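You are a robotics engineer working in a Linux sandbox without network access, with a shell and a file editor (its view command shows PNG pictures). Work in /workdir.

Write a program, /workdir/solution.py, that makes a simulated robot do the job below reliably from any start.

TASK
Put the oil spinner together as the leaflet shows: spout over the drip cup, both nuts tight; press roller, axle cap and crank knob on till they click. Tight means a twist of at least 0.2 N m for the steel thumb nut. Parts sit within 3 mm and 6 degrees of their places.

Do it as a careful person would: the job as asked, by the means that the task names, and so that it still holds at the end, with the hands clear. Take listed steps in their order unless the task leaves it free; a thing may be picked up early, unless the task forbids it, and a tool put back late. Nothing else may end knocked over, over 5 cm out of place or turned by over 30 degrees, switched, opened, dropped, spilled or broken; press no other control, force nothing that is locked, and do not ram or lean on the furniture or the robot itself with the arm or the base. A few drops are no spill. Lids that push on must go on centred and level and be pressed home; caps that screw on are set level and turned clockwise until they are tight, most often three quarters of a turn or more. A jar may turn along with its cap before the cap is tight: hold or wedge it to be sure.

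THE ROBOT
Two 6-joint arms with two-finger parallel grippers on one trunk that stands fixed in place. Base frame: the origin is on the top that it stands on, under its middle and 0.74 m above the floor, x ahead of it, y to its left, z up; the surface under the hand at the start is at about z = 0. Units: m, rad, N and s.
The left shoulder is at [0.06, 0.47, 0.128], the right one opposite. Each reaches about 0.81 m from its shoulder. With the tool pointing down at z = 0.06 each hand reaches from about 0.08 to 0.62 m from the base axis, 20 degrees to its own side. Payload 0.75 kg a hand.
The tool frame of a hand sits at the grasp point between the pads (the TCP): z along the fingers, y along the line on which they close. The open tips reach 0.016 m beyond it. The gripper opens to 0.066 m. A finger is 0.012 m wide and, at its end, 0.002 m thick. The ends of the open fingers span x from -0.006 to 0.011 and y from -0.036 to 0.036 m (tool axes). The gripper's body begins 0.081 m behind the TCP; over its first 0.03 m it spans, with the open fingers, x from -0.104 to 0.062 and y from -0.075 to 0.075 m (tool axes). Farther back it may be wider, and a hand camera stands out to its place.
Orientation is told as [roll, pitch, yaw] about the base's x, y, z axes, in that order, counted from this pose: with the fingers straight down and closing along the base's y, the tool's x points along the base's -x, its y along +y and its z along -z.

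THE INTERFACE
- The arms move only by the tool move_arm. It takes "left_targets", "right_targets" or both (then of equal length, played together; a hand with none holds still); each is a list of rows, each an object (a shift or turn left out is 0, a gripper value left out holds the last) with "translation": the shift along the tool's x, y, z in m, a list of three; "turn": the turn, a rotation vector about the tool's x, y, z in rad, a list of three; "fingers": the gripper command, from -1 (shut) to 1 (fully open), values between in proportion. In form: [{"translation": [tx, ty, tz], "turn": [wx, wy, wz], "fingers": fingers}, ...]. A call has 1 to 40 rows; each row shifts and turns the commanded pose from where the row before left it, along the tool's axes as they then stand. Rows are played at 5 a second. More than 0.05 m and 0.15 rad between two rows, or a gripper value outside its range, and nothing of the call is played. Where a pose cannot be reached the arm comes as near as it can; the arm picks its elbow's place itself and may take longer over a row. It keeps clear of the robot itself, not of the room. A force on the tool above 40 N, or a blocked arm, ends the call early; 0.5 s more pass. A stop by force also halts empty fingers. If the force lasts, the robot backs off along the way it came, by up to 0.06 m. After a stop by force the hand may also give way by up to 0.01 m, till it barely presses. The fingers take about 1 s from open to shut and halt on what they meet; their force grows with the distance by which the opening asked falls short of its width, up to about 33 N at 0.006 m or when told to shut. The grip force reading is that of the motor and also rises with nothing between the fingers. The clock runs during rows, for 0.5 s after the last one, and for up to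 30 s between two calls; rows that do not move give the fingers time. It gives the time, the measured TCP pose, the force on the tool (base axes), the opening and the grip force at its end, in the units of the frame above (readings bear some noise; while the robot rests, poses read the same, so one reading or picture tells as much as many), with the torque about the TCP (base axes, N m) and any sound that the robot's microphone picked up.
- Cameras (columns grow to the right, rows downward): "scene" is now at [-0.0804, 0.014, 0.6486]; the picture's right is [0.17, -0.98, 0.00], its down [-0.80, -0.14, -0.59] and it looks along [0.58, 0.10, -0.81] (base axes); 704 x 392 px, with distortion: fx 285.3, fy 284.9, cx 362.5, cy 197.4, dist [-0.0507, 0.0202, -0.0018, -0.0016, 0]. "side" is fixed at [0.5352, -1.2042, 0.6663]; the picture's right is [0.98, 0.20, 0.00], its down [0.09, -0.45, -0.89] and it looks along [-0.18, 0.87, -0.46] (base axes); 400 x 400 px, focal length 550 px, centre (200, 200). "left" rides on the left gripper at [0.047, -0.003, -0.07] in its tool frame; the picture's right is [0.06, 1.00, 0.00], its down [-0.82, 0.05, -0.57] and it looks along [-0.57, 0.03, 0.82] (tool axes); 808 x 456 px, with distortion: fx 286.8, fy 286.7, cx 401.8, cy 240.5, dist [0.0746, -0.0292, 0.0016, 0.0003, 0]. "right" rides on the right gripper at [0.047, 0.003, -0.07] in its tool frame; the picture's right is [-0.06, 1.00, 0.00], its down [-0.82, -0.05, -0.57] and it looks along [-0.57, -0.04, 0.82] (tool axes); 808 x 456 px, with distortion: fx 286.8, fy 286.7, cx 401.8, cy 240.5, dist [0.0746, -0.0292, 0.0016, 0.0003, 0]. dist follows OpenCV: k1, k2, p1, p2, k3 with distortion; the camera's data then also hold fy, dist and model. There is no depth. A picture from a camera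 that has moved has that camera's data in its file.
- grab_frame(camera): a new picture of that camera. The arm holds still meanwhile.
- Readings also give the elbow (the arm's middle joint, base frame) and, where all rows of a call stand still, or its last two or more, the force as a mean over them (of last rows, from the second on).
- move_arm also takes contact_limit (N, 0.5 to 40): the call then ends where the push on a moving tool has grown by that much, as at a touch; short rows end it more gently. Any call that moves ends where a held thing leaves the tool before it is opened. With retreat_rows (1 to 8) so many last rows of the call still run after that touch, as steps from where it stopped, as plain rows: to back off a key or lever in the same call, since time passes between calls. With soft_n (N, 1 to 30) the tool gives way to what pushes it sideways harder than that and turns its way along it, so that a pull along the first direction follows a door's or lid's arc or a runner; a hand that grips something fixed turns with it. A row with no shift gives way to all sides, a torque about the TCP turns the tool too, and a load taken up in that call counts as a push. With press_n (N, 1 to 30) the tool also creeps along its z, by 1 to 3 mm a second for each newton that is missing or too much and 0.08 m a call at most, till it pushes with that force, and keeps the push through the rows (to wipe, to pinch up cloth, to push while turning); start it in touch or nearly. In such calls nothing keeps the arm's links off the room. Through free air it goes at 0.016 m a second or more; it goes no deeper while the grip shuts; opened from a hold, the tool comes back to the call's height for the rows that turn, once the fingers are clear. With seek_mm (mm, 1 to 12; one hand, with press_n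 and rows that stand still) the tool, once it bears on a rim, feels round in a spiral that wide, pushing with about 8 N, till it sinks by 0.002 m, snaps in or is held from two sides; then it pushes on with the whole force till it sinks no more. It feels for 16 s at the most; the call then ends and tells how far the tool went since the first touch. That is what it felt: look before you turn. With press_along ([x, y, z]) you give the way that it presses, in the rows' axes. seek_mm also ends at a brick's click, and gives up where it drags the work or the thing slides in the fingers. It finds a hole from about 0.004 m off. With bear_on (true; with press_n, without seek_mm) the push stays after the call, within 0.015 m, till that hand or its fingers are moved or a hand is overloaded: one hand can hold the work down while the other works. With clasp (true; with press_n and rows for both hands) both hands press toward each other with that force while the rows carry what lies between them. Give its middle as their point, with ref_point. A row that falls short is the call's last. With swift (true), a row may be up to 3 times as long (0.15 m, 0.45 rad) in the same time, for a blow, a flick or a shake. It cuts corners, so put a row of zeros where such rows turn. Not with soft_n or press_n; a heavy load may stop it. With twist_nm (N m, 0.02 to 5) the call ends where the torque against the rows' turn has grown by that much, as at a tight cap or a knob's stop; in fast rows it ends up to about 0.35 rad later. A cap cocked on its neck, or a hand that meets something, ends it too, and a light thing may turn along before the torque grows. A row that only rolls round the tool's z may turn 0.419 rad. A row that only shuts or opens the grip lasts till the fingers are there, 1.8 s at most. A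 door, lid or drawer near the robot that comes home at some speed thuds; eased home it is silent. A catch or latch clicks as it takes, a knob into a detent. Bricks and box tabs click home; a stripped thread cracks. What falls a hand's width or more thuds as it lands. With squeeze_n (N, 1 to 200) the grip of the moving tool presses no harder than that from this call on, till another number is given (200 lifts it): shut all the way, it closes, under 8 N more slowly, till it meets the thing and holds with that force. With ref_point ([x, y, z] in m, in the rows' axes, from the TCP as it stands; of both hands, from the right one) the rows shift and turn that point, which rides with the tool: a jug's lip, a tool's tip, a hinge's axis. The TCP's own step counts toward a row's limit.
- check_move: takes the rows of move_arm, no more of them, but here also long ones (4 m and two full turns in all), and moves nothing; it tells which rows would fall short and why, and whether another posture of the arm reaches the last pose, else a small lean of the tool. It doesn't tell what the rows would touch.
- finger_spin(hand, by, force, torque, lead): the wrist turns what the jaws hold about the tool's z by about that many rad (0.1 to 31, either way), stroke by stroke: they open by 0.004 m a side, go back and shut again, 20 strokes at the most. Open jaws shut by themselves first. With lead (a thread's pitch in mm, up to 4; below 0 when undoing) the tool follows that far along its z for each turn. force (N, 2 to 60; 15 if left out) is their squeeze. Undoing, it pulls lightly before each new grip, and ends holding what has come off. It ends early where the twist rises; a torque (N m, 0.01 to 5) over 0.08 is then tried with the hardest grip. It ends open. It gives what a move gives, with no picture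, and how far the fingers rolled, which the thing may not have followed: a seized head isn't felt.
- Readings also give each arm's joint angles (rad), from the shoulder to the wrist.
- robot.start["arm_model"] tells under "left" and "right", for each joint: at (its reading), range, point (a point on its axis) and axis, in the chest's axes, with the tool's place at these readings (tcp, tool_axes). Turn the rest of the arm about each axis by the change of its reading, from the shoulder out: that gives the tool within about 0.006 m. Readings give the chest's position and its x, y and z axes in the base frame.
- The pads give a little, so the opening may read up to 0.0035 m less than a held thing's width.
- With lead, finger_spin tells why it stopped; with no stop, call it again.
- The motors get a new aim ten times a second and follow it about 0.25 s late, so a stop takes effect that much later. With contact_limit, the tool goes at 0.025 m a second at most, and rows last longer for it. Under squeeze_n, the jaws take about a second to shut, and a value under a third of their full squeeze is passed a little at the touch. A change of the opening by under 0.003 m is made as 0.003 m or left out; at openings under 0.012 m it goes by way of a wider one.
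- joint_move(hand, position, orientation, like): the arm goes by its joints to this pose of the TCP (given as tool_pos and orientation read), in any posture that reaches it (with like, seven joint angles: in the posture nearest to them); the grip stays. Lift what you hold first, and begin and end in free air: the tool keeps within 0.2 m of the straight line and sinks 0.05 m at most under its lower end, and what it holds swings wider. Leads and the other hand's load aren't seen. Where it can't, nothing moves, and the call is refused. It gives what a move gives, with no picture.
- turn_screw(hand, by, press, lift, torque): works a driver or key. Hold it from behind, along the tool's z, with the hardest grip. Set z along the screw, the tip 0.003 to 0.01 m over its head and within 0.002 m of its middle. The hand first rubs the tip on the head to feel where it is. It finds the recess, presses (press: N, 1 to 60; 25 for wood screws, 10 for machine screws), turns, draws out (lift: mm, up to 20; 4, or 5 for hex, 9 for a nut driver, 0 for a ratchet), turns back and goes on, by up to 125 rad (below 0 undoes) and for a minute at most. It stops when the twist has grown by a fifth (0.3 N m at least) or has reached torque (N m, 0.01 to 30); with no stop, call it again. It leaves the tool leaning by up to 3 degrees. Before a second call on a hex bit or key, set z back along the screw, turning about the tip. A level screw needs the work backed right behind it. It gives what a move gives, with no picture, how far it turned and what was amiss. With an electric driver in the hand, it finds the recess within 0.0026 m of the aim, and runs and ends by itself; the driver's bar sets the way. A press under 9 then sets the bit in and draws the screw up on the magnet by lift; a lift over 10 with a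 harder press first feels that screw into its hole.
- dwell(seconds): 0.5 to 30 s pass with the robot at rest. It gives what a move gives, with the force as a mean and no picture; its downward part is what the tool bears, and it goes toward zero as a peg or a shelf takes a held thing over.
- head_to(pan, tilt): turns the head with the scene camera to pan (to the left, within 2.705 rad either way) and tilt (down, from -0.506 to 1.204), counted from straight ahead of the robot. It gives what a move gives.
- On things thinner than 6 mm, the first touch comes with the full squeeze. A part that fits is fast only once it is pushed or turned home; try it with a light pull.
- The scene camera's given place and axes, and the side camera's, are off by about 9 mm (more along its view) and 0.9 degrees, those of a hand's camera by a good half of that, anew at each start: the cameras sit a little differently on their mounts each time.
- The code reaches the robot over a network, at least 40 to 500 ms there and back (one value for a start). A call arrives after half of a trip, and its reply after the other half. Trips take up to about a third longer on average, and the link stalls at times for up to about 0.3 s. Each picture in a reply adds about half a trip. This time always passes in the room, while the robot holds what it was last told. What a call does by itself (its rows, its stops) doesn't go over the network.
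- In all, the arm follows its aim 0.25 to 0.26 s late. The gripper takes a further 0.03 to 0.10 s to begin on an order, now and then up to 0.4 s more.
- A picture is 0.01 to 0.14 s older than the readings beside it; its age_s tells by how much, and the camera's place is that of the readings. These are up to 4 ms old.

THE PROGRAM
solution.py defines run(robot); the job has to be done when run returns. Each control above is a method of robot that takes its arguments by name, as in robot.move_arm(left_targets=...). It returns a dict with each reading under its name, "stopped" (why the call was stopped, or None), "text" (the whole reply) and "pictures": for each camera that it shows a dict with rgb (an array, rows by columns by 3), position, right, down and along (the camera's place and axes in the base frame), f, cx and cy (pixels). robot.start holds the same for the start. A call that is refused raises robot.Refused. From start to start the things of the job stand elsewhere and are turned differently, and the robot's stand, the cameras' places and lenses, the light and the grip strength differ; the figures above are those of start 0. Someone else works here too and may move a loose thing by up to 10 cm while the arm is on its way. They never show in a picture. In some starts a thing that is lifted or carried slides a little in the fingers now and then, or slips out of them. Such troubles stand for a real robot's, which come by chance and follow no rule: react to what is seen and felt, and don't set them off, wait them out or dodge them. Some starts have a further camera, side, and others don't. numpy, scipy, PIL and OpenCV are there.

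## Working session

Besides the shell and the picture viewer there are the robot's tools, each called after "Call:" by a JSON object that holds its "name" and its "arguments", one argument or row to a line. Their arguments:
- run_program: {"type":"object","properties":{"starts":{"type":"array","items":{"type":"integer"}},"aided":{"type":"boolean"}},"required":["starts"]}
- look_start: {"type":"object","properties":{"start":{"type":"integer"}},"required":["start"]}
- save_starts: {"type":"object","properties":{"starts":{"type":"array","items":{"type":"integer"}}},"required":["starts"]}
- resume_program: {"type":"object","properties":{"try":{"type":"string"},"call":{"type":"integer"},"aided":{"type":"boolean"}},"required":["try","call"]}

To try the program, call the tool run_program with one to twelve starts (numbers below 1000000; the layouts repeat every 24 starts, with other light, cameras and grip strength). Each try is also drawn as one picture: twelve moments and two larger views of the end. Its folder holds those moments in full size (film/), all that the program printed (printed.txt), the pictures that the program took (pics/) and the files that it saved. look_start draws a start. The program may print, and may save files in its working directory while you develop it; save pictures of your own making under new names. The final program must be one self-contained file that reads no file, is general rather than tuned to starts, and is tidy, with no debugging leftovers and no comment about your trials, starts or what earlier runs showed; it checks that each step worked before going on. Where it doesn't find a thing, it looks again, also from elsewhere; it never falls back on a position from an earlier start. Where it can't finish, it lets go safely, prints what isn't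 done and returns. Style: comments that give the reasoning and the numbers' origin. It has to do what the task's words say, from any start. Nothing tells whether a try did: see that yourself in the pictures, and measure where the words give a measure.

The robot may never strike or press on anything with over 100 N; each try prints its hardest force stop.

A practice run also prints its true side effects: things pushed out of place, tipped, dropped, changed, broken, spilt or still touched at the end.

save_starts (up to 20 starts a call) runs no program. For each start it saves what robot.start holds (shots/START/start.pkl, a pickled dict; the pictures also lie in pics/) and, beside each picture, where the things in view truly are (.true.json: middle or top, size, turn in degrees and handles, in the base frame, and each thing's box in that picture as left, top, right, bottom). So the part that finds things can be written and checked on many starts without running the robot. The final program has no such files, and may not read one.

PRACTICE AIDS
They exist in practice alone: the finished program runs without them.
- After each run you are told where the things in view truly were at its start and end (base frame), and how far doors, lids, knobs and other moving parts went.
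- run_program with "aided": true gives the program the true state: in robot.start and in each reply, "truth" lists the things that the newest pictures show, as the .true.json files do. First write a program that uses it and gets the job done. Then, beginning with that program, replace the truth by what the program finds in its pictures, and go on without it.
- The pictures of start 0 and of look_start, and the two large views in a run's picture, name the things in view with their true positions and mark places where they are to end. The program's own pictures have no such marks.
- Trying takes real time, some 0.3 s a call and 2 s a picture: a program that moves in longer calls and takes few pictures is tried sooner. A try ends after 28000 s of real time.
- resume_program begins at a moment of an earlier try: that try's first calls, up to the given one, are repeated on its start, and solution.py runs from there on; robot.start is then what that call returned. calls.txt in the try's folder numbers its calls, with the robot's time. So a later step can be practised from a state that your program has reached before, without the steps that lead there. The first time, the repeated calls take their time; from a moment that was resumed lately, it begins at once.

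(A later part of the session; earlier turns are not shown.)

```bash
cd /workdir; cat dev/z_note.py dev/z_job.py dev/mk.sh dev/st.sh dev/sum.sh; cat dev/off.py; ls runs | tail -30
```

```text
import pickle,time,traceback
np.set_printoptions(precision=2,suppress=True,linewidth=200)
LOGF=[]
def note(*a):
    if not LOGF: LOGF.append(open('log.txt','w'))
    print(*[f'{x:.2f}' if isinstance(x,(float,np.floating)) else x for x in a],flush=True,file=LOGF[0])
NAMES={'drip cup':CUP,'bearing bush':BUSH,'spinner drum':DRUM,'spinner basket':BASKET,'spinner lid':LID,'spacer sleeve':SLEEVE,'bridge bar':BAR,'hand wheel':WHEEL,'steel thumb nut':NUT,'drive roller':ROLLER,'axle cap':CAP,'crank knob':KNOB}
def layout(ts):
    things=[];base=leaf=None
    for t in ts:
        P=shift(*t['centre'][:2])@spin(Z,t['yaw']*DEG)
        if t['name']=='spinner base': base=P@shift(y=0.041)
        elif 'leaflet' in t['name']: leaf=P@spin(Z,90*DEG)@shift(-0.0965)
        elif t['name'] in NAMES:
            p=NAMES[t['name']]
            if p is DRUM: P=P@shift(y=0.013)
            things.append(Thing(p,P@p.resting(LYING if p is KNOB else UPRIGHT)))
    return base,leaf,things

import sys as _sys,types as _types
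if __name__ not in _sys.modules or _sys.modules[__name__].__dict__ is not globals():
    class _M(_types.ModuleType):
        def __getattr__(s,n): return globals()[n]
    _sys.modules[__name__]=_M(__name__)
import os
WATCH=[None];SHOWN=[0];CALLS=[0];JOB=[None]
def show(view,items,scale=1.5):
    im=cv2.resize(view.rgb.clip(0,255).astype(np.uint8)[...,::-1],None,fx=scale,fy=scale,interpolation=cv2.INTER_CUBIC)
    for k,(body,pose) in enumerate(items):
        others=Body().joined([it for j,it in enumerate(items) if j!=k])
        for p in view.outline(body,pose,others)[1]:
            u,v=np.round((p+0.5)*scale-0.5).astype(int);im[v,u]=[(0,0,255),(255,255,0),(255,0,255)][k%3]
    cv2.imwrite(f'v{CALLS[0]:04d}_{SHOWN[0]:03d}.jpg',im,[1,90]);note(f'      [v{CALLS[0]:04d}_{SHOWN[0]:03d}]');SHOWN[0]+=1
_init=View.__init__
def _keep(s,picture,opening=None): _init(s,picture,opening);s.picture=picture
View.__init__=_keep
def dump(tag,views,*rest):
    if not views: return
    light=[(v.picture,v.opening,v.pose,v.mount,v.tool) for v in views]
    rest=[[([p for p in NAMES.values() if p.body is b]+[None])[0:1]+[q] for b,q in r] if isinstance(r,list) and r and isinstance(r[0],tuple) else r for r in rest]
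    P(open(f'{tag}{CALLS[0]:04d}.pkl','wb')).dump((light,rest,JOB[0].link.robot.truth,JOB[0].base));note('dumped',tag,CALLS[0])
    for t in JOB[0].link.robot.truth.values():
        if NAMES.get(t['name']) is WATCH[0]: note('   TRUE',t['name'],np.array(t['centre'])/MM,'tilt',t['tilt'],t['foot_top_z'])
DICE=np.random.default_rng(int(time.time()));DROPPED=set()
class Spy:
    def __init__(s,robot): s.r=robot;s.start=robot.start;s.Refused=robot.Refused;s.truth={}
    def __getattr__(s,name):
        f=getattr(s.r,name)
        def g(**k):
            b=JOB[0];arm=b and name=='move_arm' and next((a for a in b.arms if a.held and a.side+'_targets' in k),None)
            if arm and not arm.errand and len(k[arm.side+'_targets'])>9 and arm.held.part.name in DROPS and len(b.fitted) not in DROPPED:
                rows=k[arm.side+'_targets'];n=int(len(rows)*DICE.uniform(*DROPAT));DROPPED.add(len(b.fitted))
                rows=rows[:n+3];rows[n]=dict(rows[n],fingers=min(1,(arm.opening+0.016)/0.033-1))
                f(**{arm.side+'_targets':rows});r=f(**{arm.side+'_targets':[{'fingers':-1}]});CALLS[0]+=2
                arm.aim=frame(Rotation.from_euler("xyz",r[arm.side+"_orientation"]).as_matrix(),r[arm.side+"_tool_pos"])@DOWNWARD
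                r=s.r.joint_move(hand=arm.side,position=list(r[arm.side+"_tool_pos"]),orientation=list(r[arm.side+"_orientation"]));CALLS[0]+=1
                b.link.reply=r;note('   >> DROPPED',arm.held.part.name,n,arm.pose[:3,3]/MM,(inv(b.base)@arm.pose)[:3,3]/MM)
                return dict(r,stopped='dropped on purpose')
            r=f(**k);CALLS[0]+=1
            for i,t in enumerate(r.get('truth',[]) if name=='grab_frame' else []): s.truth[t['name'],sum(u['name']==t['name'] for u in r['truth'][:i])]=t
            s.last=r
            extra=[l for l in r['text'].split('\n') if l and 'joints allow' not in l and not l.startswith(('time_s','left_','right_','chest','head ','stops so far'))]
            if extra and name!='grab_frame': note('   >>',CALLS[0],name,' | '.join(extra).replace('; the commanded pose is now the measured one','')[:300])
            b=JOB[0]
            if name=='grab_frame' and WATCH[0] and b:
                for t in r.get('truth',[]):
                    if t['name']=='spinner base': s.base=t
                for t in r.get('truth',[]):
                    if NAMES.get(t['name']) is WATCH[0] and hasattr(s,'base'):
                        B=shift(*s.base['centre'][:2])@spin(Z,s.base['yaw']*DEG)@shift(y=0.041)
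                        c=apply(inv(B),t['centre']);txt=''
                        for a in b.arms:
                            if a.held:
                                e=apply(b.base,c)-apply(a.pose@a.held.pose,(0,0,a.held.part.height/2))
                                if length(e)<0.03: txt=f' inhand err {e/MM}'
                        if length(c[:2])<0.14 or txt: note('      T',c/MM,'tilt',t['tilt'],'yaw',t['yaw']-s.base['yaw'],t['foot_top_z'],'B',s.base['centre'][:2],s.base['yaw'],txt)
            return r
        return g
class P(pickle.Pickler):
    def persistent_id(s,o):
        if isinstance(o,type) and o.__name__ in ('Job','Arm','Link','Thing','Load'): return ('cls',o.__name__)
        if isinstance(o,Part): return ('part',o.name)
        if isinstance(o,Step): return ('step',STEPS.index(o))
        if isinstance(o,Spy): return ('robot',0)
def save(b,k):
    P(open(f'state{k:02d}.pkl','wb')).dump(dict(k=k,calls=CALLS[0],job=b));note('==== step',k,'call',CALLS[0],'time',b.link.reply['time_s'],'cpu',time.process_time())
def restore(robot,f):
    class U(pickle.Unpickler):
        def persistent_load(s,i): return {'cls':lambda:globals()[i[1]],'part':lambda:{p.name:p for p in NAMES.values()}[i[1]],'step':lambda:STEPS[i[1]],'robot':lambda:robot}[i[0]]()
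    st=U(open(f,'rb')).load();CALLS[0]=st['calls']
    return st['job'],st['k']
def run(robot):
    robot=Spy(robot)
    try:
        if RESUME:
            b,first=restore(robot,RESUME);b.link.call('dwell',seconds=0.5);JOB[0]=b
        else:
            b=JOB[0]=Job(robot);first=0
            assert b.persist(b.survey,[s.part for s in STEPS]);note('surveyed',b.link.reply['time_s'],'cpu',time.process_time())
            b.persist(b.make_way)
        for k in range(first,LAST):
            save(b,k);WATCH[0]=STEPS[k].part
            assert b.persist(b.do,STEPS[k])
        save(b,LAST)
        b.persist(b.clear_hands);robot.grab_frame(camera='scene')
    except Exception:
        note(traceback.format_exc());print(traceback.format_exc()[-300:])
#!/bin/bash
# mk.sh LAST [statefile] ; env DROPS="lid,drum" DROPAT="0.3,0.95"
cd /workdir; echo "LAST=$1;RESUME='$2';DROPS='$DROPS'.split(',');DROPAT=(${DROPAT:-0.3,0.95})" > /tmp/z_cfg.py; python build.py dev/z_note.py /tmp/z_cfg.py dev/z_job.py && python -c "import solution"
#!/bin/bash
# st.sh run step : the log of one step, shortened
awk -v s="$2" '/==== step/{p=($3==s)} p' runs/$1/log.txt | grep -v "^ *\[v0" | sed 's/ B \[[^]]*\] [-0-9.]* / /; s/  */ /g; s/\[ /[/g' | cut -c1-${3:-150}
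#!/bin/bash
# sum.sh run-dirs: the remarkable lines of each log
for d in "$@"; do echo "## $d $(grep '==== step' $d/log.txt | tail -1)"; awk '/==== step/{st=$3} /MISHAP|JIGGLE|in2|BLOCKED|SLIPPED|FORK|NOT SEATED|BASE MOVED|wide|Traceback|Error|   >>/ && !/torque grew|heard/ {print "  s" st ": " substr($0,1,170)}' $d/log.txt; done
"""Offline helpers: load a run's state and pictures."""
import sys,json,glob,re,os,pickle;sys.path.insert(0,'/workdir')
os.chdir('/tmp')
import solution as S
from solution import *
U6=np.repeat([DEG,MM],3)
def load(f):
    d=json.load(open(f[:-4]+'.json'));d['rgb']=cv2.imread(f)[...,::-1].copy();return d
class R:
    start={};Refused=Exception
def state(run,k): return S.restore(R(),f'/workdir/runs/{run}/state{k:02d}.pkl')[0]
def pics(run):
    """grab_frame call number -> file"""
    calls=[int(l.split()[0]) for l in open(f'/workdir/runs/{run}/calls.txt') if 'grab_frame' in l]
    fs=sorted((f for f in glob.glob(f'/workdir/runs/{run}/pics/*.png') if not f.split('/')[-1].startswith('000')),key=lambda f:int(f.split('/')[-1].split('_')[0]))
    assert len(calls)==len(fs),(len(calls),len(fs))
    return dict(zip(calls,fs))
def view_of(job,f,opening):
    arm=job.arms[0 if 'left' in f.split('/')[-1] else 1]
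    v=View(load(f),opening);v.angles=angles_for(inv(arm.shoulder)@v.read@inv(arm.read_mount))[0];arm.place_view(v);return v
def draw(view,items,scale=2,gamma=0.7):
    im=cv2.resize(((view.rgb.clip(0,255)/255)**gamma*255).astype(np.uint8)[...,::-1],None,fx=scale,fy=scale,interpolation=cv2.INTER_CUBIC)
    for k,(body,pose,*o) in enumerate(items):
        for q in view.outline(body,pose,*o)[1]:
            cv2.circle(im,tuple(np.round((q+.5)*scale-.5).astype(int).tolist()),1,[(0,0,255),(0,255,0),(255,0,255)][k%3],-1)
    return im
022_start10
023_start0
023_start10
024_start10
025_start10
026_start0
026_start10
026_start5
026_start9
027_start0
027_start10
027_start5
027_start9
028_start1
028_start2
028_start3
028_start4
029_start4
030_start5
030_start6
030_start7
030_start8
031_start10
031_start11
031_start25
031_start5
031_start6
031_start7
031_start8
031_start9
```

```bash
cd /workdir; cat src/b_shapes.py
```

```text
# ---------------------------------------------------------------- shapes

def ring(radius, height, count):
    """Points of a level circle and its tangents."""
    angle = np.arange(count) * 2 * np.pi / count
    cos, sin, flat = np.cos(angle), np.sin(angle), np.zeros(count)
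    return np.c_[radius * cos, radius * sin, flat + height], np.c_[-sin, cos, flat]


def line(start, end, density):
    """Points of a straight edge and its tangents."""
    count = int(np.clip(length(end - start) * density, 3, 60))
    return np.linspace(start, end, count), np.tile(unit(end - start), (count, 1))


class Tube:
    """An upright cylinder, perhaps bored or tapered.

    edges names those that show well in pictures: t and b for the outer rims at top and bottom, i and j for
    the bore's, s for the two sides; with o, the rims show only where they bound the outline. A rounded rim
    shows further in, by the bevel.
    """

    def __init__(self, radius, bottom, top, edges="tsb", bore=0.0, foot=None, bevel=0.0, at=(0, 0, 0), turn=EYE):
        self.radius, self.bottom, self.top = radius * MM, bottom * MM, top * MM
        self.bore, self.bevel, self.foot = bore * MM, bevel * MM, (foot or radius) * MM
        self.edges, self.pose = edges, shift(*np.array(at) * MM) @ turn
        self.ball = np.array([0, 0, (top + bottom) / 2, np.hypot(radius, (top - bottom) / 2)]) * MM

    def outline(self, eye, density):
        rims = {"t": (self.radius - self.bevel, self.top - self.bevel), "i": (self.bore, self.top),
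                "b": (self.foot - self.bevel, self.bottom + self.bevel), "j": (self.bore, self.bottom)}
        found = [ring(radius, height, int(np.clip(2 * np.pi * radius * density, 12, 120)))
                 for key, (radius, height) in rims.items() if key in self.edges]
        if "o" in self.edges:
            between_faces = [(((eye - points) * points)[:, :2].sum(1) > 0)
                             & ((eye[Z] - points[:, Z]) * (points[:, Z] - self.ball[Z]) > 0) for points, _ in found]
            found = [(points[~inner], tangents[~inner]) for (points, tangents), inner in zip(found, between_faces)]
        level = self.foot + (self.radius - self.foot) * (eye[Z] - self.bottom) / (self.top - self.bottom)
        if "s" in self.edges and abs(level) < length(eye[:2]):
            for side in (-1, 1):
                angle = np.arctan2(eye[Y], eye[X]) + side * np.arccos(level / length(eye[:2]))
                out = np.array([np.cos(angle), np.sin(angle), 0])
                low, high = self.foot * out + [0, 0, self.bottom], self.radius * out + [0, 0, self.top]
                found.append(line(0.92 * low + 0.08 * high, 0.08 * low + 0.92 * high, density))
        return found

    def hides(self, eye, points):
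        slack = 0.25 * MM + 1.2 * self.bevel    # keeps a shape from hiding its own edges
        ray = points - eye
        rise = np.where(abs(ray[:, Z]) < 1e-9, 1e-9, ray[:, Z])
        ends = np.sort([(self.bottom + slack - eye[Z]) / rise, (self.top - slack - eye[Z]) / rise], axis=0)
        first, last = np.maximum(ends[0], 0), np.minimum(ends[1], 1)
        nearest = np.clip(-(ray[:, :2] @ eye[:2]) / (length(ray[:, :2]) ** 2 + 1e-12), first, last)
        at_first, at_last, closest = (length(eye[:2] + t[:, None] * ray[:, :2]) for t in (first, last, nearest))
        in_bore = np.maximum(at_first, at_last) < self.bore + slack if self.bore else False
        return (first < last) & (closest < min(self.radius, self.foot) - slack) & np.logical_not(in_bore)

    def surface(self, step):
        rings = [(np.interp(z, (self.bottom, self.top), (self.foot, self.radius)), z)
                 for z in span(self.bottom, self.top, step)]
        rings += [(radius, self.top) for radius in span(self.bore, self.radius, step)[:-1]]
        return np.vstack([ring(radius, z, max(int(2 * np.pi * radius / step), 6))[0] for radius, z in rings])


class Slab:
    """A plate with a convex plan, corners anticlockwise. Its edges are used short of the rounded corners."""

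    def __init__(self, corners, bottom, top, edges="t", corner=2.0, pose=EYE):
        self.corners, self.bottom, self.top = np.array(corners) * MM, bottom * MM, top * MM
        self.edges, self.corner, self.pose = edges, corner * MM, pose
        self.ahead = unit(np.roll(self.corners, -1, 0) - self.corners)
        out = np.c_[self.ahead[:, Y], -self.ahead[:, X], np.zeros(len(corners))]
        self.normals = np.vstack([out, (0, 0, 1), (0, 0, -1)])
        self.offsets = np.r_[(out[:, :2] * self.corners).sum(1), self.top, -self.bottom]
        middle = self.corners.mean(0)
        self.ball = np.r_[middle, self.top, length(self.corners - middle).max() + self.top - self.bottom]

    def outline(self, eye, density):
        starts = self.corners + self.corner * self.ahead
        ends = np.roll(self.corners, -1, 0) - self.corner * self.ahead
        return [line(np.r_[start, z], np.r_[end, z], density) for start, end in zip(starts, ends)
                for key, z in (("t", self.top), ("b", self.bottom)) if key in self.edges]

    def hides(self, eye, points):
        rate = (points - eye) @ self.normals.T + 1e-12
        crossing = (self.offsets - 0.3 * MM - self.normals @ eye) / rate
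        return np.where(rate < 0, crossing, 0).max(1).clip(0) < np.where(rate > 0, crossing, 1).min(1).clip(None, 1)

    def surface(self, step):
        plan = np.column_stack(grid(*map(span, self.corners.min(0), self.corners.max(0), (step, step))))
        plan = plan[(plan @ self.normals[:-2, :2].T <= self.offsets[:-2] + 1e-6).all(1)]
        return np.vstack([np.c_[plan, np.full(len(plan), z)] for z in (self.bottom, self.top)])


class Wire:
    """A straight edge that hides nothing."""

    pose, ball = EYE, np.zeros(4)

    def __init__(self, start, end):
        self.start, self.end = np.array(start) * MM, np.array(end) * MM

    def outline(self, eye, density):
        return [line(self.start, self.end, density)]

    def hides(self, eye, points):
        return np.zeros(len(points), bool)


class Body:
    """A rigid set of shapes. Each has a frame, and a ball (middle and radius) that encloses it."""

    def __init__(self, *shapes):
        self.shapes = [(shape, shape.pose) for shape in shapes]

    def joined(self, others):
        """This body with others, each given with its frame."""
        result = Body()
        result.shapes = self.shapes + [(shape, pose @ own) for body, pose in others for shape, own in body.shapes]
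        return result

    def outline(self, eye, density):
        """The points of the edges that the eye sees, and their tangents."""
        found = [(apply(pose, points), tangents @ pose[:3, :3].T)
                 for (shape, pose), own_eye in zip(self.shapes, apply(self.backs, eye))
                 for points, tangents in shape.outline(own_eye, density)]
        points, tangents = (np.vstack(column) for column in zip(*found))
        seen = ~self.hides(eye, points)
        return points[seen], tangents[seen]

    def hides(self, eye, points):
        hidden = np.zeros(len(points), bool)
        if self.shapes and len(points):
            to_balls = self.balls[:, :3] - eye
            in_line = unit(points - eye) @ to_balls.T > np.sqrt(abs(length(to_balls) ** 2 - self.balls[:, 3] ** 2))
            in_line |= length(to_balls) < self.balls[:, 3]
            for k in np.flatnonzero(in_line.any(0)):
                some, back = in_line[:, k], self.backs[k]
                hidden[some] |= self.shapes[k][0].hides(apply(back, eye), apply(back, points[some]))
        return hidden

    @cached_property
    def backs(self):
        return inv(np.array([pose for _, pose in self.shapes]))

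    @cached_property
    def balls(self):
        return np.array([[*pose[:3, :3] @ shape.ball[:3] + pose[:3, 3], shape.ball[3]] for shape, pose in self.shapes])

    def surface(self, step):
        return np.vstack([apply(pose, shape.surface(step)) for shape, pose in self.shapes])

    @cached_property
    def cloud(self):
        """Points on the surface, closer together than a finger is wide."""
        return self.surface(7 * MM)


def box(x0, x1, y0, y1):
    return [(x0, y0), (x1, y0), (x1, y1), (x0, y1)]


# ---------------------------------------------------------------- the parts

# All sizes were measured by fitting these shapes to close pictures of the parts. A part's frame lies under its
# axis as it stands. The base's frame lies under the centre pin, x towards the wheel's side, the cup towards -y.
POST, AXLE, CRANK, CUP_RING = 112.0, 51.4, 29.1, -108.4

BASE = Body(
    Slab([(-40, -141.8), (40, -141.8), (129.6, -50), (129.6, 59.7), (-129.6, 59.7), (-129.6, -50)], 0, 12.6, corner=12),
    Slab(box(-100.4, -43.7, -70.4, -45.7), 14, 14.1),                                   # label
    Tube(24.2, 14, 15.9, "t", at=(0, CUP_RING, 0)),
    Tube(42, 14, 47, ""), Tube(50, 47, 49.5, "t"),                                      # pedestal
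    Tube(12.5, 49.5, 63.4, "t"), Tube(4, 63.4, 101, "s"),                               # collar and centre pin
    *[shape for side in (-1, 1) for shape in (
        Tube(8.5, 14, 107.2, "ts", at=(side * POST, 0, 0)),                             # post
        Tube(3.9, 107.2, 168, "s", at=(side * POST, 0, 0)),                             # its stud
        Tube(3.1, 29, 65, "s", at=(side * 10.2, -76.8, 0)))])                           # fork for the spout

# The leaflet leans back from its foot edge (its frame, x away from the robot); its stand ends 193 mm behind.
LEAFLET = Body(Slab(box(0, 308, -210, 210), -1, 0, pose=shift(z=5 * MM) @ spin(Y, -59 * DEG)))
LEAFLET_DEPTH = 193 * MM

UPRIGHT, LYING, UPTURNED = 0.0, 90 * DEG, 180 * DEG
HEADINGS = np.arange(0, 360, 15) * DEG
AT_AXIS = tuple((0, 0, heading) for heading in HEADINGS)
AT_DRUM_WALL = tuple((69 * np.cos(a), 69 * np.sin(a), a + side * 90 * DEG) for a in HEADINGS for side in (-1, 1))
ACROSS_BAR = tuple((x, 0, heading) for x in (0, 20, -20) for heading in (0, 180 * DEG))


@dataclass(eq=False)
class Part:
    name: str
    body: Body                  # its first shape has the part's colour
    colour: str
    width: float                # mm between the pads
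    floor: float                # mm above the part's foot that the fingertips go down to
    grips: tuple = AT_AXIS      # where in its plan the pads may close (mm), and the hand's heading there
    rests: tuple = (UPRIGHT,)   # the leans at which it can rest on the table, the usual one first
    mark: Body = None           # the detail that tells which way it faces
    turns: tuple = ()           # the turns that change nothing but the mark's place
    is_round: bool = True       # whether its turn about its own axis is of no account
    squeeze: float = 200.0      # N; 200 is the gripper's full force
    pad: float = 4.0            # mm along the tool's x at which it is held; the pads' middle unless it has to spin

    @cached_property
    def height(self):
        return self.body.cloud[:, Z].max()

    @cached_property
    def radius(self):
        return length(self.body.cloud[:, :2]).max()

    @cached_property
    def centre(self):
        """Roughly its centre of mass."""
        return np.array([0, 0, self.body.cloud[:, Z].mean()])

    @cached_property
    def face(self):
        """Points on the coloured shape."""
        return Body(self.body.shapes[0][0]).surface(max(self.radius / 8, 2.5 * MM))

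    def resting(self, lean):
        """The part's frame as it rests with that lean, its middle over the origin."""
        pose = spin(Y, lean) @ shift(z=-self.height / 2)
        return shift(z=-apply(pose, self.body.cloud)[:, Z].min()) @ pose


ANY_YAW, HALF_TURN = spin(Z, np.arange(0, 360, 1.5) * DEG), spin(Z, np.r_[0, np.pi])
SPOUT = Tube(6, 72, 96, "ts", at=(0, 0, 8), turn=spin(X, 90 * DEG))
AXLE_PIN = Tube(4, 10, 41, "ts", bevel=0.5, at=(AXLE, 0, 0))
CRANK_PIN = Tube(3, 11.2, 25, "ts", bevel=0.5, at=(CRANK, 0, 0))
HOLE = Body(Tube(3.5, 0, 0.1, "b"), Tube(40, -3, 3, "", 8))    # the hood keeps grazing views from counting


def push_on(name, tube, colour, floor, rests=(UPRIGHT, LYING)):
    """A cylinder with a blind hole in its foot."""
    return Part(name, Body(tube), colour, 2 * tube.radius / MM, floor, rests=rests, mark=HOLE,
                turns=np.array([EYE, shift(z=tube.top) @ spin(Y, UPTURNED)]))


BUSH = Part("bearing bush", Body(Tube(11, 0, 10, "tsbij", 4.45, bevel=0.2)), "white", 22, 2, rests=(UPRIGHT, LYING))
CUP = Part("drip cup", Body(Tube(25, 0, 28, "tib", 23.8, foot=20.85), Tube(20.8, 0, 2, "")), "yellow", 49, 14,
           rests=(UPRIGHT, LYING), squeeze=8)
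DRUM = Part("drum", Body(Tube(70, 0, 80, "tis", 67.9), Tube(69, 0, 2, "", 13.3), Tube(16.5, 2, 13.1, "ti", 13.3), SPOUT),
            "steel", 2, 58, AT_DRUM_WALL, mark=Body(SPOUT), turns=ANY_YAW, is_round=False)
BASKET = Part("basket", Body(Tube(58, 0, 44.6, "tisb", 54.8), Tube(57, 0, 2, ""), Tube(9, 2, 44.6, "ts"),
                             Tube(4, 44.6, 96, "ts", bevel=0.5)), "orange", 8, 72)
LID = Part("lid", Body(Tube(15, 9.5, 21.3, "tsbi", 4.95, bevel=0.3), Tube(72, 6, 9, "t", 4.95), Tube(66, 0, 6, "", 64)),
           "black", 29.6, 11.5)
SLEEVE = Part("spacer sleeve", Body(Tube(9, 0, 40, "tsbij", 4.45, bevel=0.2)), "black", 18, 22, rests=(UPRIGHT, LYING))
BAR = Part("bridge bar", Body(Slab(box(-128, 128, -18, 18), 0, 10, "tb", 3), AXLE_PIN,
                              *[Tube(radius, 9.9, 10, "t", at=(x, 0, 0)) for x, radius in ((-POST, 4.5), (0, 5.2), (POST, 4.5))]),
           "green", 36, 1.5, ACROSS_BAR, mark=Body(AXLE_PIN), turns=HALF_TURN, is_round=False)
NUT = Part("thumb nut", Body(Tube(12.6, 4, 14, "tsbi", 4.3), Tube(8, 0, 4, "bj", 4.3)), "steel", 25.2, 4,
           rests=(UPRIGHT, LYING), pad=0)
WHEEL = Part("hand wheel", Body(Tube(37.2, 0, 11.2, "t"), Tube(40, 2.6, 9.4, "tb"), Tube(9.9, 11.2, 22, "tis", 4.43), CRANK_PIN),
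             "red", 19.8, 13, mark=Body(CRANK_PIN), turns=ANY_YAW, is_round=False)
ROLLER = push_on("drive roller", Tube(11, 0, 18, bevel=0.3), "blue", 5)
CAP = push_on("axle cap", Tube(9, 0, 13, "tsbo", bevel=0.6), "white", 3)
KNOB = push_on("crank knob", Tube(9, 0, 36, "tsbo", bevel=0.6), "tan", 16, rests=(LYING, UPRIGHT))
```

```bash
cd /workdir; cat src/c_vision.py src/d_find.py | head -c 29900
```

```text
# ---------------------------------------------------------------- pictures

# The outline of a finger as the hand's camera sees it (tool frame, mm, y outwards from the pad), fitted to
# pictures at several openings: its far edge, its tip and its near edge.
FINGER_EDGES = np.array([[(-3.6, 0.5, 9.3), (-21.2, 5.4, -38.8)],
                         [(9.3, 0.0, 14.8), (3.3, 0.0, 14.75)],
                         [(15.3, 17.7, -21.3), (7.6, 0.5, 17.4)]])

# Brightness and two colour differences.
OPPONENTS = np.float32([[1 / 3, 1, 0.5], [1 / 3, -1, 0.5], [1 / 3, 0, -1]])


def finger_edges(opening, side):
    return (FINGER_EDGES + [0, opening / MM / 2, 0]) * [1, side, 1]


class View:
    """One picture. pose is the camera's frame in the room; a hand's camera also has a mount and fingers in view."""

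    def __init__(self, picture, opening=None):
        self.rgb = cv2.GaussianBlur(picture["rgb"].astype(np.float32), (0, 0), 0.7)
        self.tones = np.sqrt(self.rgb + 10) @ OPPONENTS    # the root evens out the grain of dark and light places
        self.size = np.array(self.rgb.shape[1::-1])
        self.focal = np.array([picture["f"], picture.get("fy", picture["f"])])
        self.centre = np.array([picture["cx"], picture["cy"]])
        self.distortion = picture.get("dist", np.zeros(5))
        axes = Rotation.from_matrix(np.column_stack([picture["right"], picture["down"], picture["along"]]))
        self.read = self.pose = frame(axes.as_matrix(), picture["position"])
        self.opening, self.mount = opening, None

    @cached_property
    def tint(self):
        """Logs of brightness, of red to green and of blue to green, counted from those of the bare table."""
        logs = np.log(self.rgb + 4) @ np.float32([[1 / 3, 1, 0], [1 / 3, -1, -1], [1 / 3, 0, 1]])
        points = apply(inv(self.pose), np.column_stack(grid(span(0.03, 0.6, 0.01), span(-0.55, 0.6, 0.01), [0])))
        samples = np.vstack([self.sample(logs, self.project(points[self.shows(points)])), (np.log(120), 0, 0)])
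        return logs - np.median(samples[length(samples[:, 1:]) < 0.28], axis=0).astype(np.float32)    # it is grey

    def project(self, points):
        """Pixels of points in the camera's frame."""
        depth = np.maximum(points[..., Z], MM)
        x, y = np.clip(points[..., X] / depth, -2.2, 2.2), np.clip(points[..., Y] / depth, -1.4, 1.4)
        k1, k2, p1, p2, k3 = self.distortion
        r2 = np.minimum(x * x + y * y, 3.2)    # beyond the picture's corners the polynomial would fold back
        gain = 1 + r2 * (k1 + r2 * (k2 + r2 * k3))
        return self.centre + self.focal * np.stack([x * gain + 2 * p1 * x * y + p2 * (r2 + 2 * x * x),
                                                    y * gain + p1 * (r2 + 2 * y * y) + 2 * p2 * x * y], -1)

    def shows(self, points):
        """Which points (camera's frame) lie within the picture and not behind the fingers."""
        pixels = self.project(points)
        seen = (points[..., Z] > 0.02) & (pixels > 5).all(-1) & (pixels < self.size - 6).all(-1)
        if self.mount is not None:
            rays = unit(points @ self.mount[:3, :3].T)
            for side in (-1, 1):
                edges = finger_edges(self.opening, side) * MM - self.mount[:3, 3]
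                normals = unit(np.cross(edges[:, 0], edges[:, 1]))
                normals *= np.sign(normals @ edges[[2, 0, 0], [0, 1, 1]].T).diagonal()[:, None]
                seen &= (rays @ normals.T < -0.012).any(-1)    # 0.012 rad is some three pixels
            # The fingers' roots come into view from the sides as they shut.
            wide = (self.opening / 2 + 7 * MM) / (19 * MM)
            seen &= (rays[..., X] > -0.42 * rays[..., Z]) | (abs(rays[..., Y]) < wide * rays[..., Z])
        return seen

    def sample(self, image, pixels):
        flat = pixels.reshape(-1, 2).astype(np.float32)
        padded = np.resize(flat, (len(flat) // 1024 + 1, 1024, 2))    # remap takes 32767 rows or columns at most
        values = cv2.remap(image, padded, None, cv2.INTER_LINEAR, borderMode=cv2.BORDER_REPLICATE)
        return values.reshape((-1,) + image.shape[2:])[:len(flat)].reshape(pixels.shape[:-1] + image.shape[2:])

    def density(self, pose):
        """Points per metre of outline that make one every 2.5 pixels."""
        return 0.4 * self.focal[0] / max(length(self.pose[:3, 3] - pose[:3, 3]), 0.08)

    def outline(self, body, pose, others=None):
        """The body's edges that show: points (room), their pixels and the edges' normals in the picture."""
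        eye = self.pose[:3, 3]
        points, tangents = body.outline(apply(inv(pose), eye), self.density(pose))
        points, tangents = apply(pose, points), tangents @ pose[:3, :3].T
        seen = self.shows(apply(inv(self.pose), points))
        if others is not None:
            seen[seen] = ~others.hides(eye, points[seen])
        return points[seen], *self.trace(points[seen], tangents[seen])

    def trace(self, points, tangents):
        """The pixels of points on edges (room), and the edges' normals in the picture."""
        pixels, ahead = self.project(apply(inv(self.pose), np.array([points, points + 1e-4 * tangents])))
        return pixels, unit(ahead - pixels)[:, ::-1] * (1, -1)

    def edges_near(self, pixels, normals, reach):
        """How far along each normal the likeliest edge lies (pixels), and how strong it is (0 to 1)."""
        steps = np.arange(-reach - 1, reach + 1.01, 0.5)
        across = pixels[:, None] + steps[:, None] * normals[:, None]
        along = np.c_[-normals[:, Y], normals[:, X]][:, None]
        profile = sum(self.sample(self.tones, across + k * along) for k in (-1, 0, 1)) / 3
        slope = length(profile[:, 4:] - profile[:, :-4])
        before, here, after, steps = slope[:, :-2], slope[:, 1:-1], slope[:, 2:], steps[3:-3]
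        peak = (here > before) & (here >= after) & (here > 0.25)    # the grain stays under 0.25
        merit = peak * np.sqrt(np.minimum(here, 2.5)) * np.exp(-0.5 * (steps / (0.6 * reach)) ** 2)
        best = np.arange(len(pixels)), merit.argmax(1)
        summit = 0.25 * (before - after)[best] / np.minimum((before + after - 2 * here)[best], -1e-6)
        return np.where(peak[best], steps[best[1]] + summit, 0), peak[best] * np.minimum(here[best] / 1.5, 1)

    def has_edge(self, pixels, normals):
        gaps, strengths = self.edges_near(pixels, normals, 2)
        return (abs(gaps) < 0.9) & (strengths > 0)

    def contrast(self, image, pixels, offsets):
        """How much the image differs between the two sides of each pixel; 1.5 is a clear edge."""
        change = self.sample(image, pixels + offsets) - self.sample(image, pixels - offsets)
        return np.minimum(length(change.reshape(pixels.shape[:-1] + (image[0, 0].size,))), 1.5)

    def best_motion(self, body, pose, motions, others=None, image=None, blur=1.0):
        """The pose after that one of the motions (room) which brings the body's outline onto the most contrast."""
        points, _, normals = self.outline(body, pose, others)
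        if len(points) < 6:
            return pose
        keep = slice(None, None, len(points) // 200 + 1)
        points, offset = points[keep], 1.5 * blur * normals[keep]
        image = cv2.GaussianBlur(self.tones if image is None else image, (0, 0), blur)
        merit = [self.contrast(image, self.project(apply(inv(self.pose) @ some, points)), offset).mean(1)
                 for some in np.array_split(motions, len(motions) // 1000 + 1)]
        return motions[np.concatenate(merit).argmax()] @ pose


@dataclass
class Fit:
    pose: np.ndarray
    support: float        # the share of the outline that lies on an edge of the picture
    count: int            # the points of the outline that show
    weight: np.ndarray    # 6 x 6, how firmly the picture holds the pose (inverse covariance)


def fit(views, body, pose, spread, others=None, reach=6, expected=None, pivot=None):
    """Moves the body until its outline lies on the edges in the pictures.

    spread (three turns in degrees, three shifts in mm, in the pivot's frame) tells how far it may be from the
    expected pose; reach is how many pixels its outline may be off at first.
    """
    expected = pose if expected is None else expected
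    pivot = shift(*expected[:3, 3]) if pivot is None else pivot
    prior = np.diag(1 / (np.array(spread) * np.repeat([DEG, MM], 3)) ** 2)
    for reach in [r for r in (12, 9, 6, 4) if r <= reach] + [3, 2, 2]:
        rates, gaps, strengths = [], [], []
        for view in views:
            points, pixels, normals = view.outline(body, pose, others)
            gap, strength = view.edges_near(pixels, normals, reach)
            seen = inv(view.pose)
            pull = np.column_stack([((view.project(apply(seen, points + 1e-5 * axis)) - pixels) * normals).sum(1)
                                    for axis in pivot[:3, :3].T]) / 1e-5
            rates.append(np.c_[np.cross(apply(inv(pivot), points), pull), pull])
            gaps.append(gap)
            strengths.append(strength)
        rate, gap, strength = np.vstack(rates), np.concatenate(gaps), np.concatenate(strengths)
        if len(gap) < 6:
            return Fit(expected, 0.0, 0, np.zeros((6, 6)))
        strayed, step = step_of(inv(pivot) @ pose @ inv(expected) @ pivot), np.zeros(6)
        for _ in range(5):
            # Points on another edge count for little; neighbours err alike, so each is trusted to a pixel only.
            trust = strength / (1 + ((gap - rate @ step) / (0.17 * reach)) ** 2)
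            weight = rate.T @ (trust[:, None] * rate)
            step = np.linalg.solve(weight + prior, rate.T @ (trust * gap) - prior @ strayed)
        pose = pivot @ nudge(step) @ inv(pivot) @ pose
    return Fit(pose, np.mean((abs(gap - rate @ step) < 0.7) & (strength > 0)), len(gap), weight)


# ---------------------------------------------------------------- finding things

# The bounds of each colour's tint (see View.tint), from pictures of the parts in many lights.
COLOURS = {"green": [(-1.2, -0.6, -0.5), (0.3, -0.15, -0.08)], "blue": [(-1.2, -0.6, 0.15), (0.3, -0.1, 0.8)],
           "red": [(-1.2, 0.68, -0.35), (0.3, 1.6, 0.1)], "orange": [(-1.2, 0.33, -1.2), (0.3, 0.75, -0.25)],
           "tan": [(-0.7, 0.08, -0.5), (0.6, 0.32, -0.14)], "yellow": [(-1.4, 0.05, -3), (0.3, 0.4, -0.5)],
           "black": [(-3, -0.06, -0.06), (-0.55, 0.06, 0.06)], "white": [(0, -0.05, -0.08), (0.9, 0.06, 0.05)],
           "steel": [(-0.65, -0.05, -0.05), (0.4, 0.05, 0.05)]}

# The table is mapped from straight above, at the heights where the parts have their top edges.
CELL = 2 * MM
MAP_X, MAP_Y = np.arange(-0.02, 0.72, CELL), np.arange(-0.62, 0.68, CELL)
MAP_LEVELS = np.array([12, 26, 42, 80]) * MM
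CONVINCING = 0.3    # the merit from which a thing counts as seen
FALL_RANGE = 0.13   # how far from under the hand a fallen part is looked for in every pose
LENIENT = 3.5       # how much more the colour of a thing that is expected may differ: shadows and reflections


@dataclass(eq=False)
class Thing:
    part: Part
    pose: np.ndarray         # in the room while it is loose, in the tool's frame while held, else in the base's
    merit: float = 1.0       # how well the pictures bear it out, from 0 to 1
    oriented: bool = True    # false until its mark has been seen

    @property
    def middle(self):
        return apply(self.pose, (0, 0, self.part.height / 2))

    @property
    def lean(self):
        return round(lean_of(self.pose) / LYING) * LYING

    @property
    def askew(self):
        """Whether it leans on something, so that its lean is only roughly known."""
        return abs(lean_of(self.pose) - self.lean) > 1.5 * DEG

    @property
    def bottom(self):
        return apply(self.pose, self.part.body.cloud)[:, Z].min()


def likeness(tint, colour, slack=1.0):
    low, high = np.float32(COLOURS[colour])
    beyond = np.maximum(np.maximum(low - tint, tint - high), 0)
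    return np.exp(-((beyond / np.float32([0.15, 0.05, 0.05]) / slack) ** 2).sum(-1))


class Map:
    """The views' tints, projected onto one level and blended; near and steep views count most."""

    def __init__(self, views, level, screen=None):
        points = np.column_stack(grid(MAP_X[::4], MAP_Y[::4], [level]))
        fine = np.stack(np.meshgrid(np.arange(len(MAP_Y)) / 4, np.arange(len(MAP_X)) / 4), -1).astype(np.float32)
        total, weights = 0, 1e-3
        for view in views:
            eye, local = view.pose[:3, 3], apply(inv(view.pose), points)
            weight = view.shows(local) * ((eye[Z] - level) / length(local) ** 2) ** 3
            if screen:
                weight[weight > 0] *= ~screen.hides(eye, points[weight > 0])
            coarse = np.c_[view.project(local), weight].reshape(len(MAP_X[::4]), -1, 3).astype(np.float32)
            coarse[..., 2] = cv2.erode(coarse[..., 2], np.ones((3, 3)))
            coarse = cv2.remap(coarse, fine, None, cv2.INTER_LINEAR, borderMode=cv2.BORDER_REPLICATE)
            total = total + coarse[..., 2:] * cv2.remap(view.tint, coarse[..., :2].copy(), None, cv2.INTER_LINEAR)
            weights = weights + coarse[..., 2:]
        self.tint = total / weights

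    @cached_property
    def edges(self):
        """The products of the slopes, scaled so that a clear edge gives 1 across itself and 0 along itself."""
        x, y = np.gradient(self.tint, axis=(0, 1))
        products = np.array([(x * x).sum(-1), 2 * (x * y).sum(-1), (y * y).sum(-1)])
        return products / (products[0] + products[2] + 0.04 ** 2)

    @staticmethod
    def mean_over(image, points, weights=1.0):
        """For each cell, the mean of the image over the points laid out round that cell."""
        cells = np.round(points[:, :2] / CELL).astype(int)
        half = abs(cells).max()
        kernel = np.zeros((2 * half + 1, 2 * half + 1), np.float32)
        np.add.at(kernel, tuple((cells + half).T), weights / len(points))
        return cv2.filter2D(image, -1, kernel, borderType=cv2.BORDER_CONSTANT)

    def filled(self, face, colour, poses):
        """For each cell, how much of the face has the colour in the best of the poses, and which pose that is."""
        coloured = likeness(self.tint, colour)
        scores = [self.mean_over(coloured, apply(pose, face)) for pose in poses]
        return np.max(scores, 0), np.argmax(scores, 0)

    def outlined(self, body):
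        """For each cell, how much of the upright body's outline lies along edges."""
        points, tangents = body.outline(np.array([0, 0, 9.0]), 2 / CELL)
        x, y, _ = tangents.T
        return sum(self.mean_over(image, points, weights) for image, weights in zip(self.edges, (y * y, -x * y, x * x)))


def peaks(scores, count):
    """The highest cells that lie 20 mm apart, if they come near the best: their indices and their shifts."""
    scores = cv2.GaussianBlur(scores, (0, 0), 1)
    scores = scores * (scores >= cv2.dilate(scores, np.ones((21, 21))))
    cells = [np.unravel_index(k, scores.shape) for k in np.argsort(-scores, None)[:count]]
    return [(cell, shift(MAP_X[cell[0]], MAP_Y[cell[1]])) for cell in cells if scores[cell] > max(0.6 * scores.max(), 0.1)]


def nearest_views(views, point, count):
    """The views that show the point largest and from most nearly above."""
    views = [view for view in views if view.shows(apply(inv(view.pose), [point]))[0]]
    return sorted(views, key=lambda view: length(view.pose[:3, 3] - point) ** 2 / (view.pose[Z, 3] - point[Z]))[:count]


def merit_of(view, part, found, others, slack):
    """How far a fit is borne out by edges and colour, from 0 to 1; it is less where little of the part shows."""
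    eye, face = view.pose[:3, 3], apply(found.pose, part.face)
    face = apply(inv(view.pose), face[~others.joined([(part.body, found.pose)]).hides(eye, face)])
    colours = likeness(view.sample(view.tint, view.project(face[view.shows(face)])), part.colour, slack)
    whole = len(part.body.outline(apply(inv(found.pose), eye), view.density(found.pose))[0])
    return found.support * colours.sum() / (len(colours) + 1) * min(found.count / min(0.6 * whole, 60), 1)


def weigh(view, thing, others, doubt, slack=LENIENT):
    """The thing as one view shows it, when its place on the table is known to within doubt (mm)."""
    part = thing.part
    has_heading = part is BAR or thing.lean == LYING
    yaws = span(-1, 1, 0.34) * (4 if part is BAR else 12) * DEG if has_heading else [0]
    x, y, yaw = grid(*[span(-doubt, doubt, doubt / 6) * MM] * 2, yaws)
    pose = view.best_motion(part.body, thing.pose, about(thing.middle, shift(x, y) @ spin(Z, yaw)), others)
    spread = (2, 2, 2, 4, 4, 1.5) if thing.askew else (0.01, 0.01, 5 if has_heading else 0.01, 4, 4, 0.2)
    found = fit([view], part.body, pose, spread, others, reach=4)
    return Thing(part, found.pose, merit_of(view, part, found, others, slack), thing.oriented)


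def mark_outlines(thing, mark, turns, eye, density, others):
    """What the eye would see of the thing's mark after each of the turns: points, tangents, the turn's number."""
    part, found = thing.part, []
    for number, pose in enumerate(thing.pose @ turns):
        points, tangents = mark.outline(apply(inv(pose), eye), density)
        found.append(np.c_[apply(pose, points), tangents @ pose[:3, :3].T, np.full(len(points), number)])
    found = np.vstack(found)
    found = found[~others.joined([(part.body, thing.pose)]).hides(eye, found[:, :3])]
    return found[:, :3], found[:, 3:6], found[:, 6].astype(int)


def edge_votes(view, thing, others):
    """For each of the thing's turns: above 0 if its mark would lie on edges, below if it would lie on none."""
    part, density = thing.part, view.density(thing.pose)
    points, tangents, numbers = mark_outlines(thing, part.mark, part.turns, view.pose[:3, 3], density, others)
    shown = view.shows(apply(inv(view.pose), points))
    pixels, normals = view.trace(points[shown], tangents[shown])
    whole = len(part.mark.outline(np.array([0, 0, -1.0]), density)[0])
    return np.bincount(numbers[shown], view.contrast(view.tones, pixels, 1.5 * normals) - 0.7, len(part.turns)) / whole


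def hole_votes(view, thing, others):
    """For each end of a push-on part: up to 1 if it is darker in the middle, down to -1 if it is plain.

    The logs of brightness differ by 0.7 and more at a hole, by under 0.1 at a plain end.
    """
    votes, eye = np.zeros(2), view.pose[:3, 3]
    for end, pose in enumerate(thing.pose @ thing.part.turns):
        points = apply(pose, np.vstack([ring(1.3 * MM, 0, 8)[0], ring(6.2 * MM, 0, 16)[0]]))
        local, facing = apply(inv(view.pose), points), unit(pose[:3, 3] - eye) @ pose[:3, Z]
        if facing > 0.25 and view.shows(local).all() and not others.hides(eye, points).any():
            light = view.sample(view.tint[..., 0], view.project(local))
            width = 7 * MM * facing * view.focal[0] / length(pose[:3, 3] - eye)    # of the hole, in pixels
            votes[end] = min(width / 6, 1) ** 2 * np.clip((np.median(light[8:]) - light[:8].mean()) / 0.15 - 1, -1, 1)
    return votes


def orient(thing, views, others):
    """Turns the thing so that its mark lies where the views show it. Gives the turns that are still open."""
    part, votes, sights = thing.part, [np.zeros(len(thing.part.turns))], [None]
    for view in views:
        seen = weigh(view, thing, others, 3)
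        if seen.merit > CONVINCING:
            votes.append((hole_votes if part.mark is HOLE else edge_votes)(view, seen, others))
            sights.append((view, seen))
    scores = np.sum(votes, 0)
    best = scores.argmax()
    turns = inv(part.turns[best]) @ part.turns
    rivals = (length(step_of(turns)[:, :3]) > 25 * DEG) & (scores > scores[best] - 0.25)
    thing.pose, thing.oriented = thing.pose @ part.turns[best], not rivals.any()
    note("orient", part.name, np.array(votes)[1:, best], scores[length(step_of(turns)[:, :3]) > 25 * DEG].max())
    clearest = sights[np.array(votes)[:, best].argmax()]
    if thing.oriented and clearest and part.turns is ANY_YAW:
        view, seen = clearest
        thing.pose = fit([view], part.body, seen.pose @ part.turns[best], (0.01, 0.01, 2, 1, 1, 0.5), others, reach=3).pose
    return np.vstack([EYE[None], turns[rivals]])


def overlap(one, other):
    """Whether two things would be in the same place."""
    plans = [cKDTree(apply(thing.pose, thing.part.body.cloud)[:, :2]) for thing in (one, other)]
    return min(plans[0].query(other.middle[:2])[0], plans[1].query(one.middle[:2])[0]) < 9 * MM


def find(parts, views, known, screen, tumbled=False):
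    """Things for as many of the parts as the views show, apart from the known bodies (body, pose).

    Colour and outline on the map propose places; fitting the part to the best views of each decides.
    """
    maps, others, proposals = {}, Body().joined(known), []
    taken = cKDTree(np.vstack([apply(pose, body.cloud) for body, pose in known]))
    free = taken.query(np.column_stack(grid(MAP_X[::2], MAP_Y[::2], [0.012])), distance_upper_bound=8 * MM)[0] > 1
    free = cv2.resize(free.reshape(len(MAP_X[::2]), -1).astype(np.float32), (len(MAP_Y), len(MAP_X)))
    for part in dict.fromkeys(parts):
        for lean in part.rests[:2 if tumbled else 1]:
            yaws = np.arange(0, 180, 7.5 if part is BAR else 20) if part is BAR or lean == LYING else np.zeros(1)
            poses = spin(Z, yaws * DEG) @ part.resting(lean)
            level = abs(MAP_LEVELS - apply(poses[0], part.face)[:, Z].max() + 3 * MM).argmin()
            if level not in maps:
                maps[level] = Map(views, MAP_LEVELS[level], screen)
            scores, which = maps[level].filled(part.face, part.colour, poses)
            if len(poses) == 1:
                scores *= maps[level].outlined(part.body)
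            for cell, place in peaks(scores * free, 5):
                thing = Thing(part, place @ poses[which[cell]], oriented=part.mark is None)
                seen = sorted((weigh(view, thing, others, 7, 1) for view in nearest_views(views, thing.middle, 3)),
                              key=lambda thing: -thing.merit)
                if seen:
                    seen[0].merit = np.mean([thing.merit for thing in seen[:2]])
                    proposals.append(seen[0])
    found, wanted = [], list(parts)
    for thing in sorted(proposals, key=lambda thing: -thing.merit):
        if thing.merit > CONVINCING and thing.part in wanted and not any(overlap(thing, other) for other in found):
            wanted.remove(thing.part)
            found.append(thing)
    return found


def rests_near(part, known, near):
    """The ways in which a fallen part could rest on the known bodies: turns about its centre, and places for each.

    At each place and turn it is lowered till it touches; it would stay where no slight turn lets it sink further.
    """
    cell, step = (3 * MM, 15 * DEG) if part.radius < 20 * MM else (6 * MM, 11.25 * DEG)
    count, margin = int(FALL_RANGE / cell), int(length(part.body.cloud - part.centre).max() / cell) + 1
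    points = np.vstack([apply(pose, body.surface(0.7 * cell)) for body, pose in known])
    cells = np.round((points - near)[:, :2] / cell).astype(int)
    inside = (abs(cells) <= count + margin).all(1)
    ground = np.zeros((2 * (count + margin) + 1,) * 2, np.float32)
    np.maximum.at(ground, tuple(cells[inside].T + count + margin), points[inside, Z])
    shifted = sliding_window_view(ground, (2 * count + 1,) * 2)
    x, y = grid(*[np.arange(-count, count + 1) * cell] * 2)
    # Upside down, the other parts look the same or cannot be taken.
    leans = np.array([spin(Z, way) @ spin(Y, lean) @ spin(Z, -way)
                      for lean in span(0, UPTURNED if part in (CUP, NUT) else LYING, step)
                      for way in np.linspace(0, 2 * np.pi, int(2 * np.pi * np.sin(lean) / step) + 1, endpoint=False)])
    alike = leans[:, :3, Z] @ leans[:, :3, Z].T > np.cos(1.5 * step)
    for yaw in np.arange(0, 180, 7.5 if part is BAR else 180) * DEG:
        turns, heights = leans @ spin(Z, yaw) @ shift(*-part.centre), []
        for cloud in apply(turns, part.body.cloud).astype(np.float32):
            under = shifted[tuple(np.round(cloud[:, :2] / cell).astype(int).T + margin)]
            heights.append((under - cloud[:, Z, None, None]).max(0).ravel())
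        heights = np.array(heights)
        for turn, height, neighbours in zip(turns, heights, alike):
            stays = height < heights[neighbours].min(0) + 0.3 * MM
            if stays.any():
                yield turn, np.c_[near[X] + x, near[Y] + y, height][stays]


def rate_rests(part, views, rests):
    """The poses of the rests, sorted by the contrast along their outline and the colour within it."""
    blur, rated = 1.2 if part.radius < 20 * MM else 2.5, []
    images = [(cv2.GaussianBlur(view.tones, (0, 0), blur), likeness(view.tint, part.colour, 2)) for view in views]
    for turn, places in rests:
        typical, poses, scores = shift(*places.mean(0)) @ turn, shift(*places.T) @ turn, []
        for view, (tones, colour) in zip(views, images):
            eye, face = apply(inv(typical), view.pose[:3, 3]), part.face[::len(part.face) // 40 + 1]
            points, tangents = (some[::len(some) // 40 + 1] for some in part.body.outline(eye, view.density(typical)))
            normals = view.trace(apply(typical, points), tangents @ turn[:3, :3].T)[1]
            outline, inside = (view.project(apply(inv(view.pose) @ poses, some))
                               for some in (points, face[~part.body.hides(eye, face)]))
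            coloured = view.sample(colour, inside).sum(1) / (inside.shape[1] + 1)
            scores.append(coloured * view.contrast(tones, outline, 1.5 * blur * normals).mean(1))
        scores = np.sort(scores, 0)[-3:].mean(0)    # it may be hidden in the other views
        rated += [(scores[k], poses[k]) for k in np.argsort(-scores)[:8]]
    return [pose for _, pose in sorted(rated, key=lambda rest: -rest[0])]


def find_fallen(part, views, known, near):
    """The part, in whatever pose it has come to rest near a point, or None."""
    others, tried, found = Body().joined(known), [], []

    def fitted(pose, spread, bonus=0.0):
        pose = fit(views, part.body, pose, spread, others, reach=9, pivot=shift(*apply(pose, part.centre))).pose
        merits = [merit_of(view, part, fit([view], part.body, pose, (0.3, 0.3, 0.3, 1, 1, 1), others, reach=3), others, 2)
                  for view in views]
        note("      rest", np.mean(sorted(merits)[-3:]) + bonus, apply(pose, (0, 0, part.height / 2)) / MM, lean_of(pose) / DEG, bonus, np.array(merits))
        return Thing(part, pose, np.mean(sorted(merits)[-3:]) + bonus, part.mark is None)

    for pose in rate_rests(part, views, rests_near(part, known, near)):
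        face = apply(pose, part.face)
        if len(tried) < 20 and all(tree.query(face)[0].max() > 3 * MM + part.radius / 12 for tree in tried):
            tried.append(cKDTree(face))
            found.append(fitted(pose, (8, 8, 8, 5, 5, 5)))
            if not Thing(part, pose).askew:    # the likelier rest, whose lean and height are known exactly
                found.append(fitted(pose, (0.01, 0.01, 8, 5, 5, 0.3), 0.08))
    best = max(found, key=lambda thing: thing.merit)
    return best if best.merit > CONVINCING + 0.1 else None


def find_base(view, body):
    """The best fit of the base, with what is fitted to it, to a green plate in the view."""
    poses, plate = spin(Z, np.arange(0, 360, 10) * DEG), Body(BASE.shapes[0][0]).surface(6 * MM)
    scores, which = Map([view], 12 * MM).filled(plate, "green", poses)
    x, y, yaw = grid(*[span(-18, 18, 3) * MM] * 2, span(-9, 9, 1.5) * DEG)
    fits = [Fit(EYE, 0.0, 0, EYE)]
    for cell, place in peaks(scores, 2):
        middle = apply(place @ poses[which[cell]], plate.mean(0))
        for turn in HEADINGS[::6]:    # the plate's plan alone hardly tells its sides apart
            pose = about(middle, spin(Z, turn)) @ place @ poses[which[cell]]
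            pose = view.best_motion(body, pose, about(middle, shift(x, y) @ spin(Z, yaw)), blur=1.5)
            fits.append(fit([view], body, pose, (0.7, 0.7, 5, 15, 15, 8), reach=6))
    note("base fits", np.array([f.support for f in fits]))
    return max(fits, key=lambda found: found.support)


def find_leaflet(view):
    """The leaflet, which faces the robot: the place of its sheet that is bright inside and has the table before it."""
    x, y = grid(span(0.3, 0.66, 0.004), span(-0.3, 0.3, 0.006))
    along, across = grid(span(4, 304, 20) * MM, span(-204, 204, 34) * MM)
    inside = apply(LEAFLET.shapes[0][1], np.c_[along, across, 0 * along])
    border = inside[(along < 5 * MM) | ((abs(across) > 200 * MM) & (along < 0.09))]
    outside = border + np.where(border[:, :1] < 5 * MM, (-10 * MM, 0, -8 * MM), np.sign(border * (0, 1, 0)) * 14 * MM)
    light = [view.sample(view.tint[..., 0], view.project(apply(inv(view.pose) @ shift(x, y), points))) for points in (border, outside)]
    best = np.clip(light[0] - light[1], -0.3, 0.3).mean(1).argmax()
    return shift(x[best], y[best])
```

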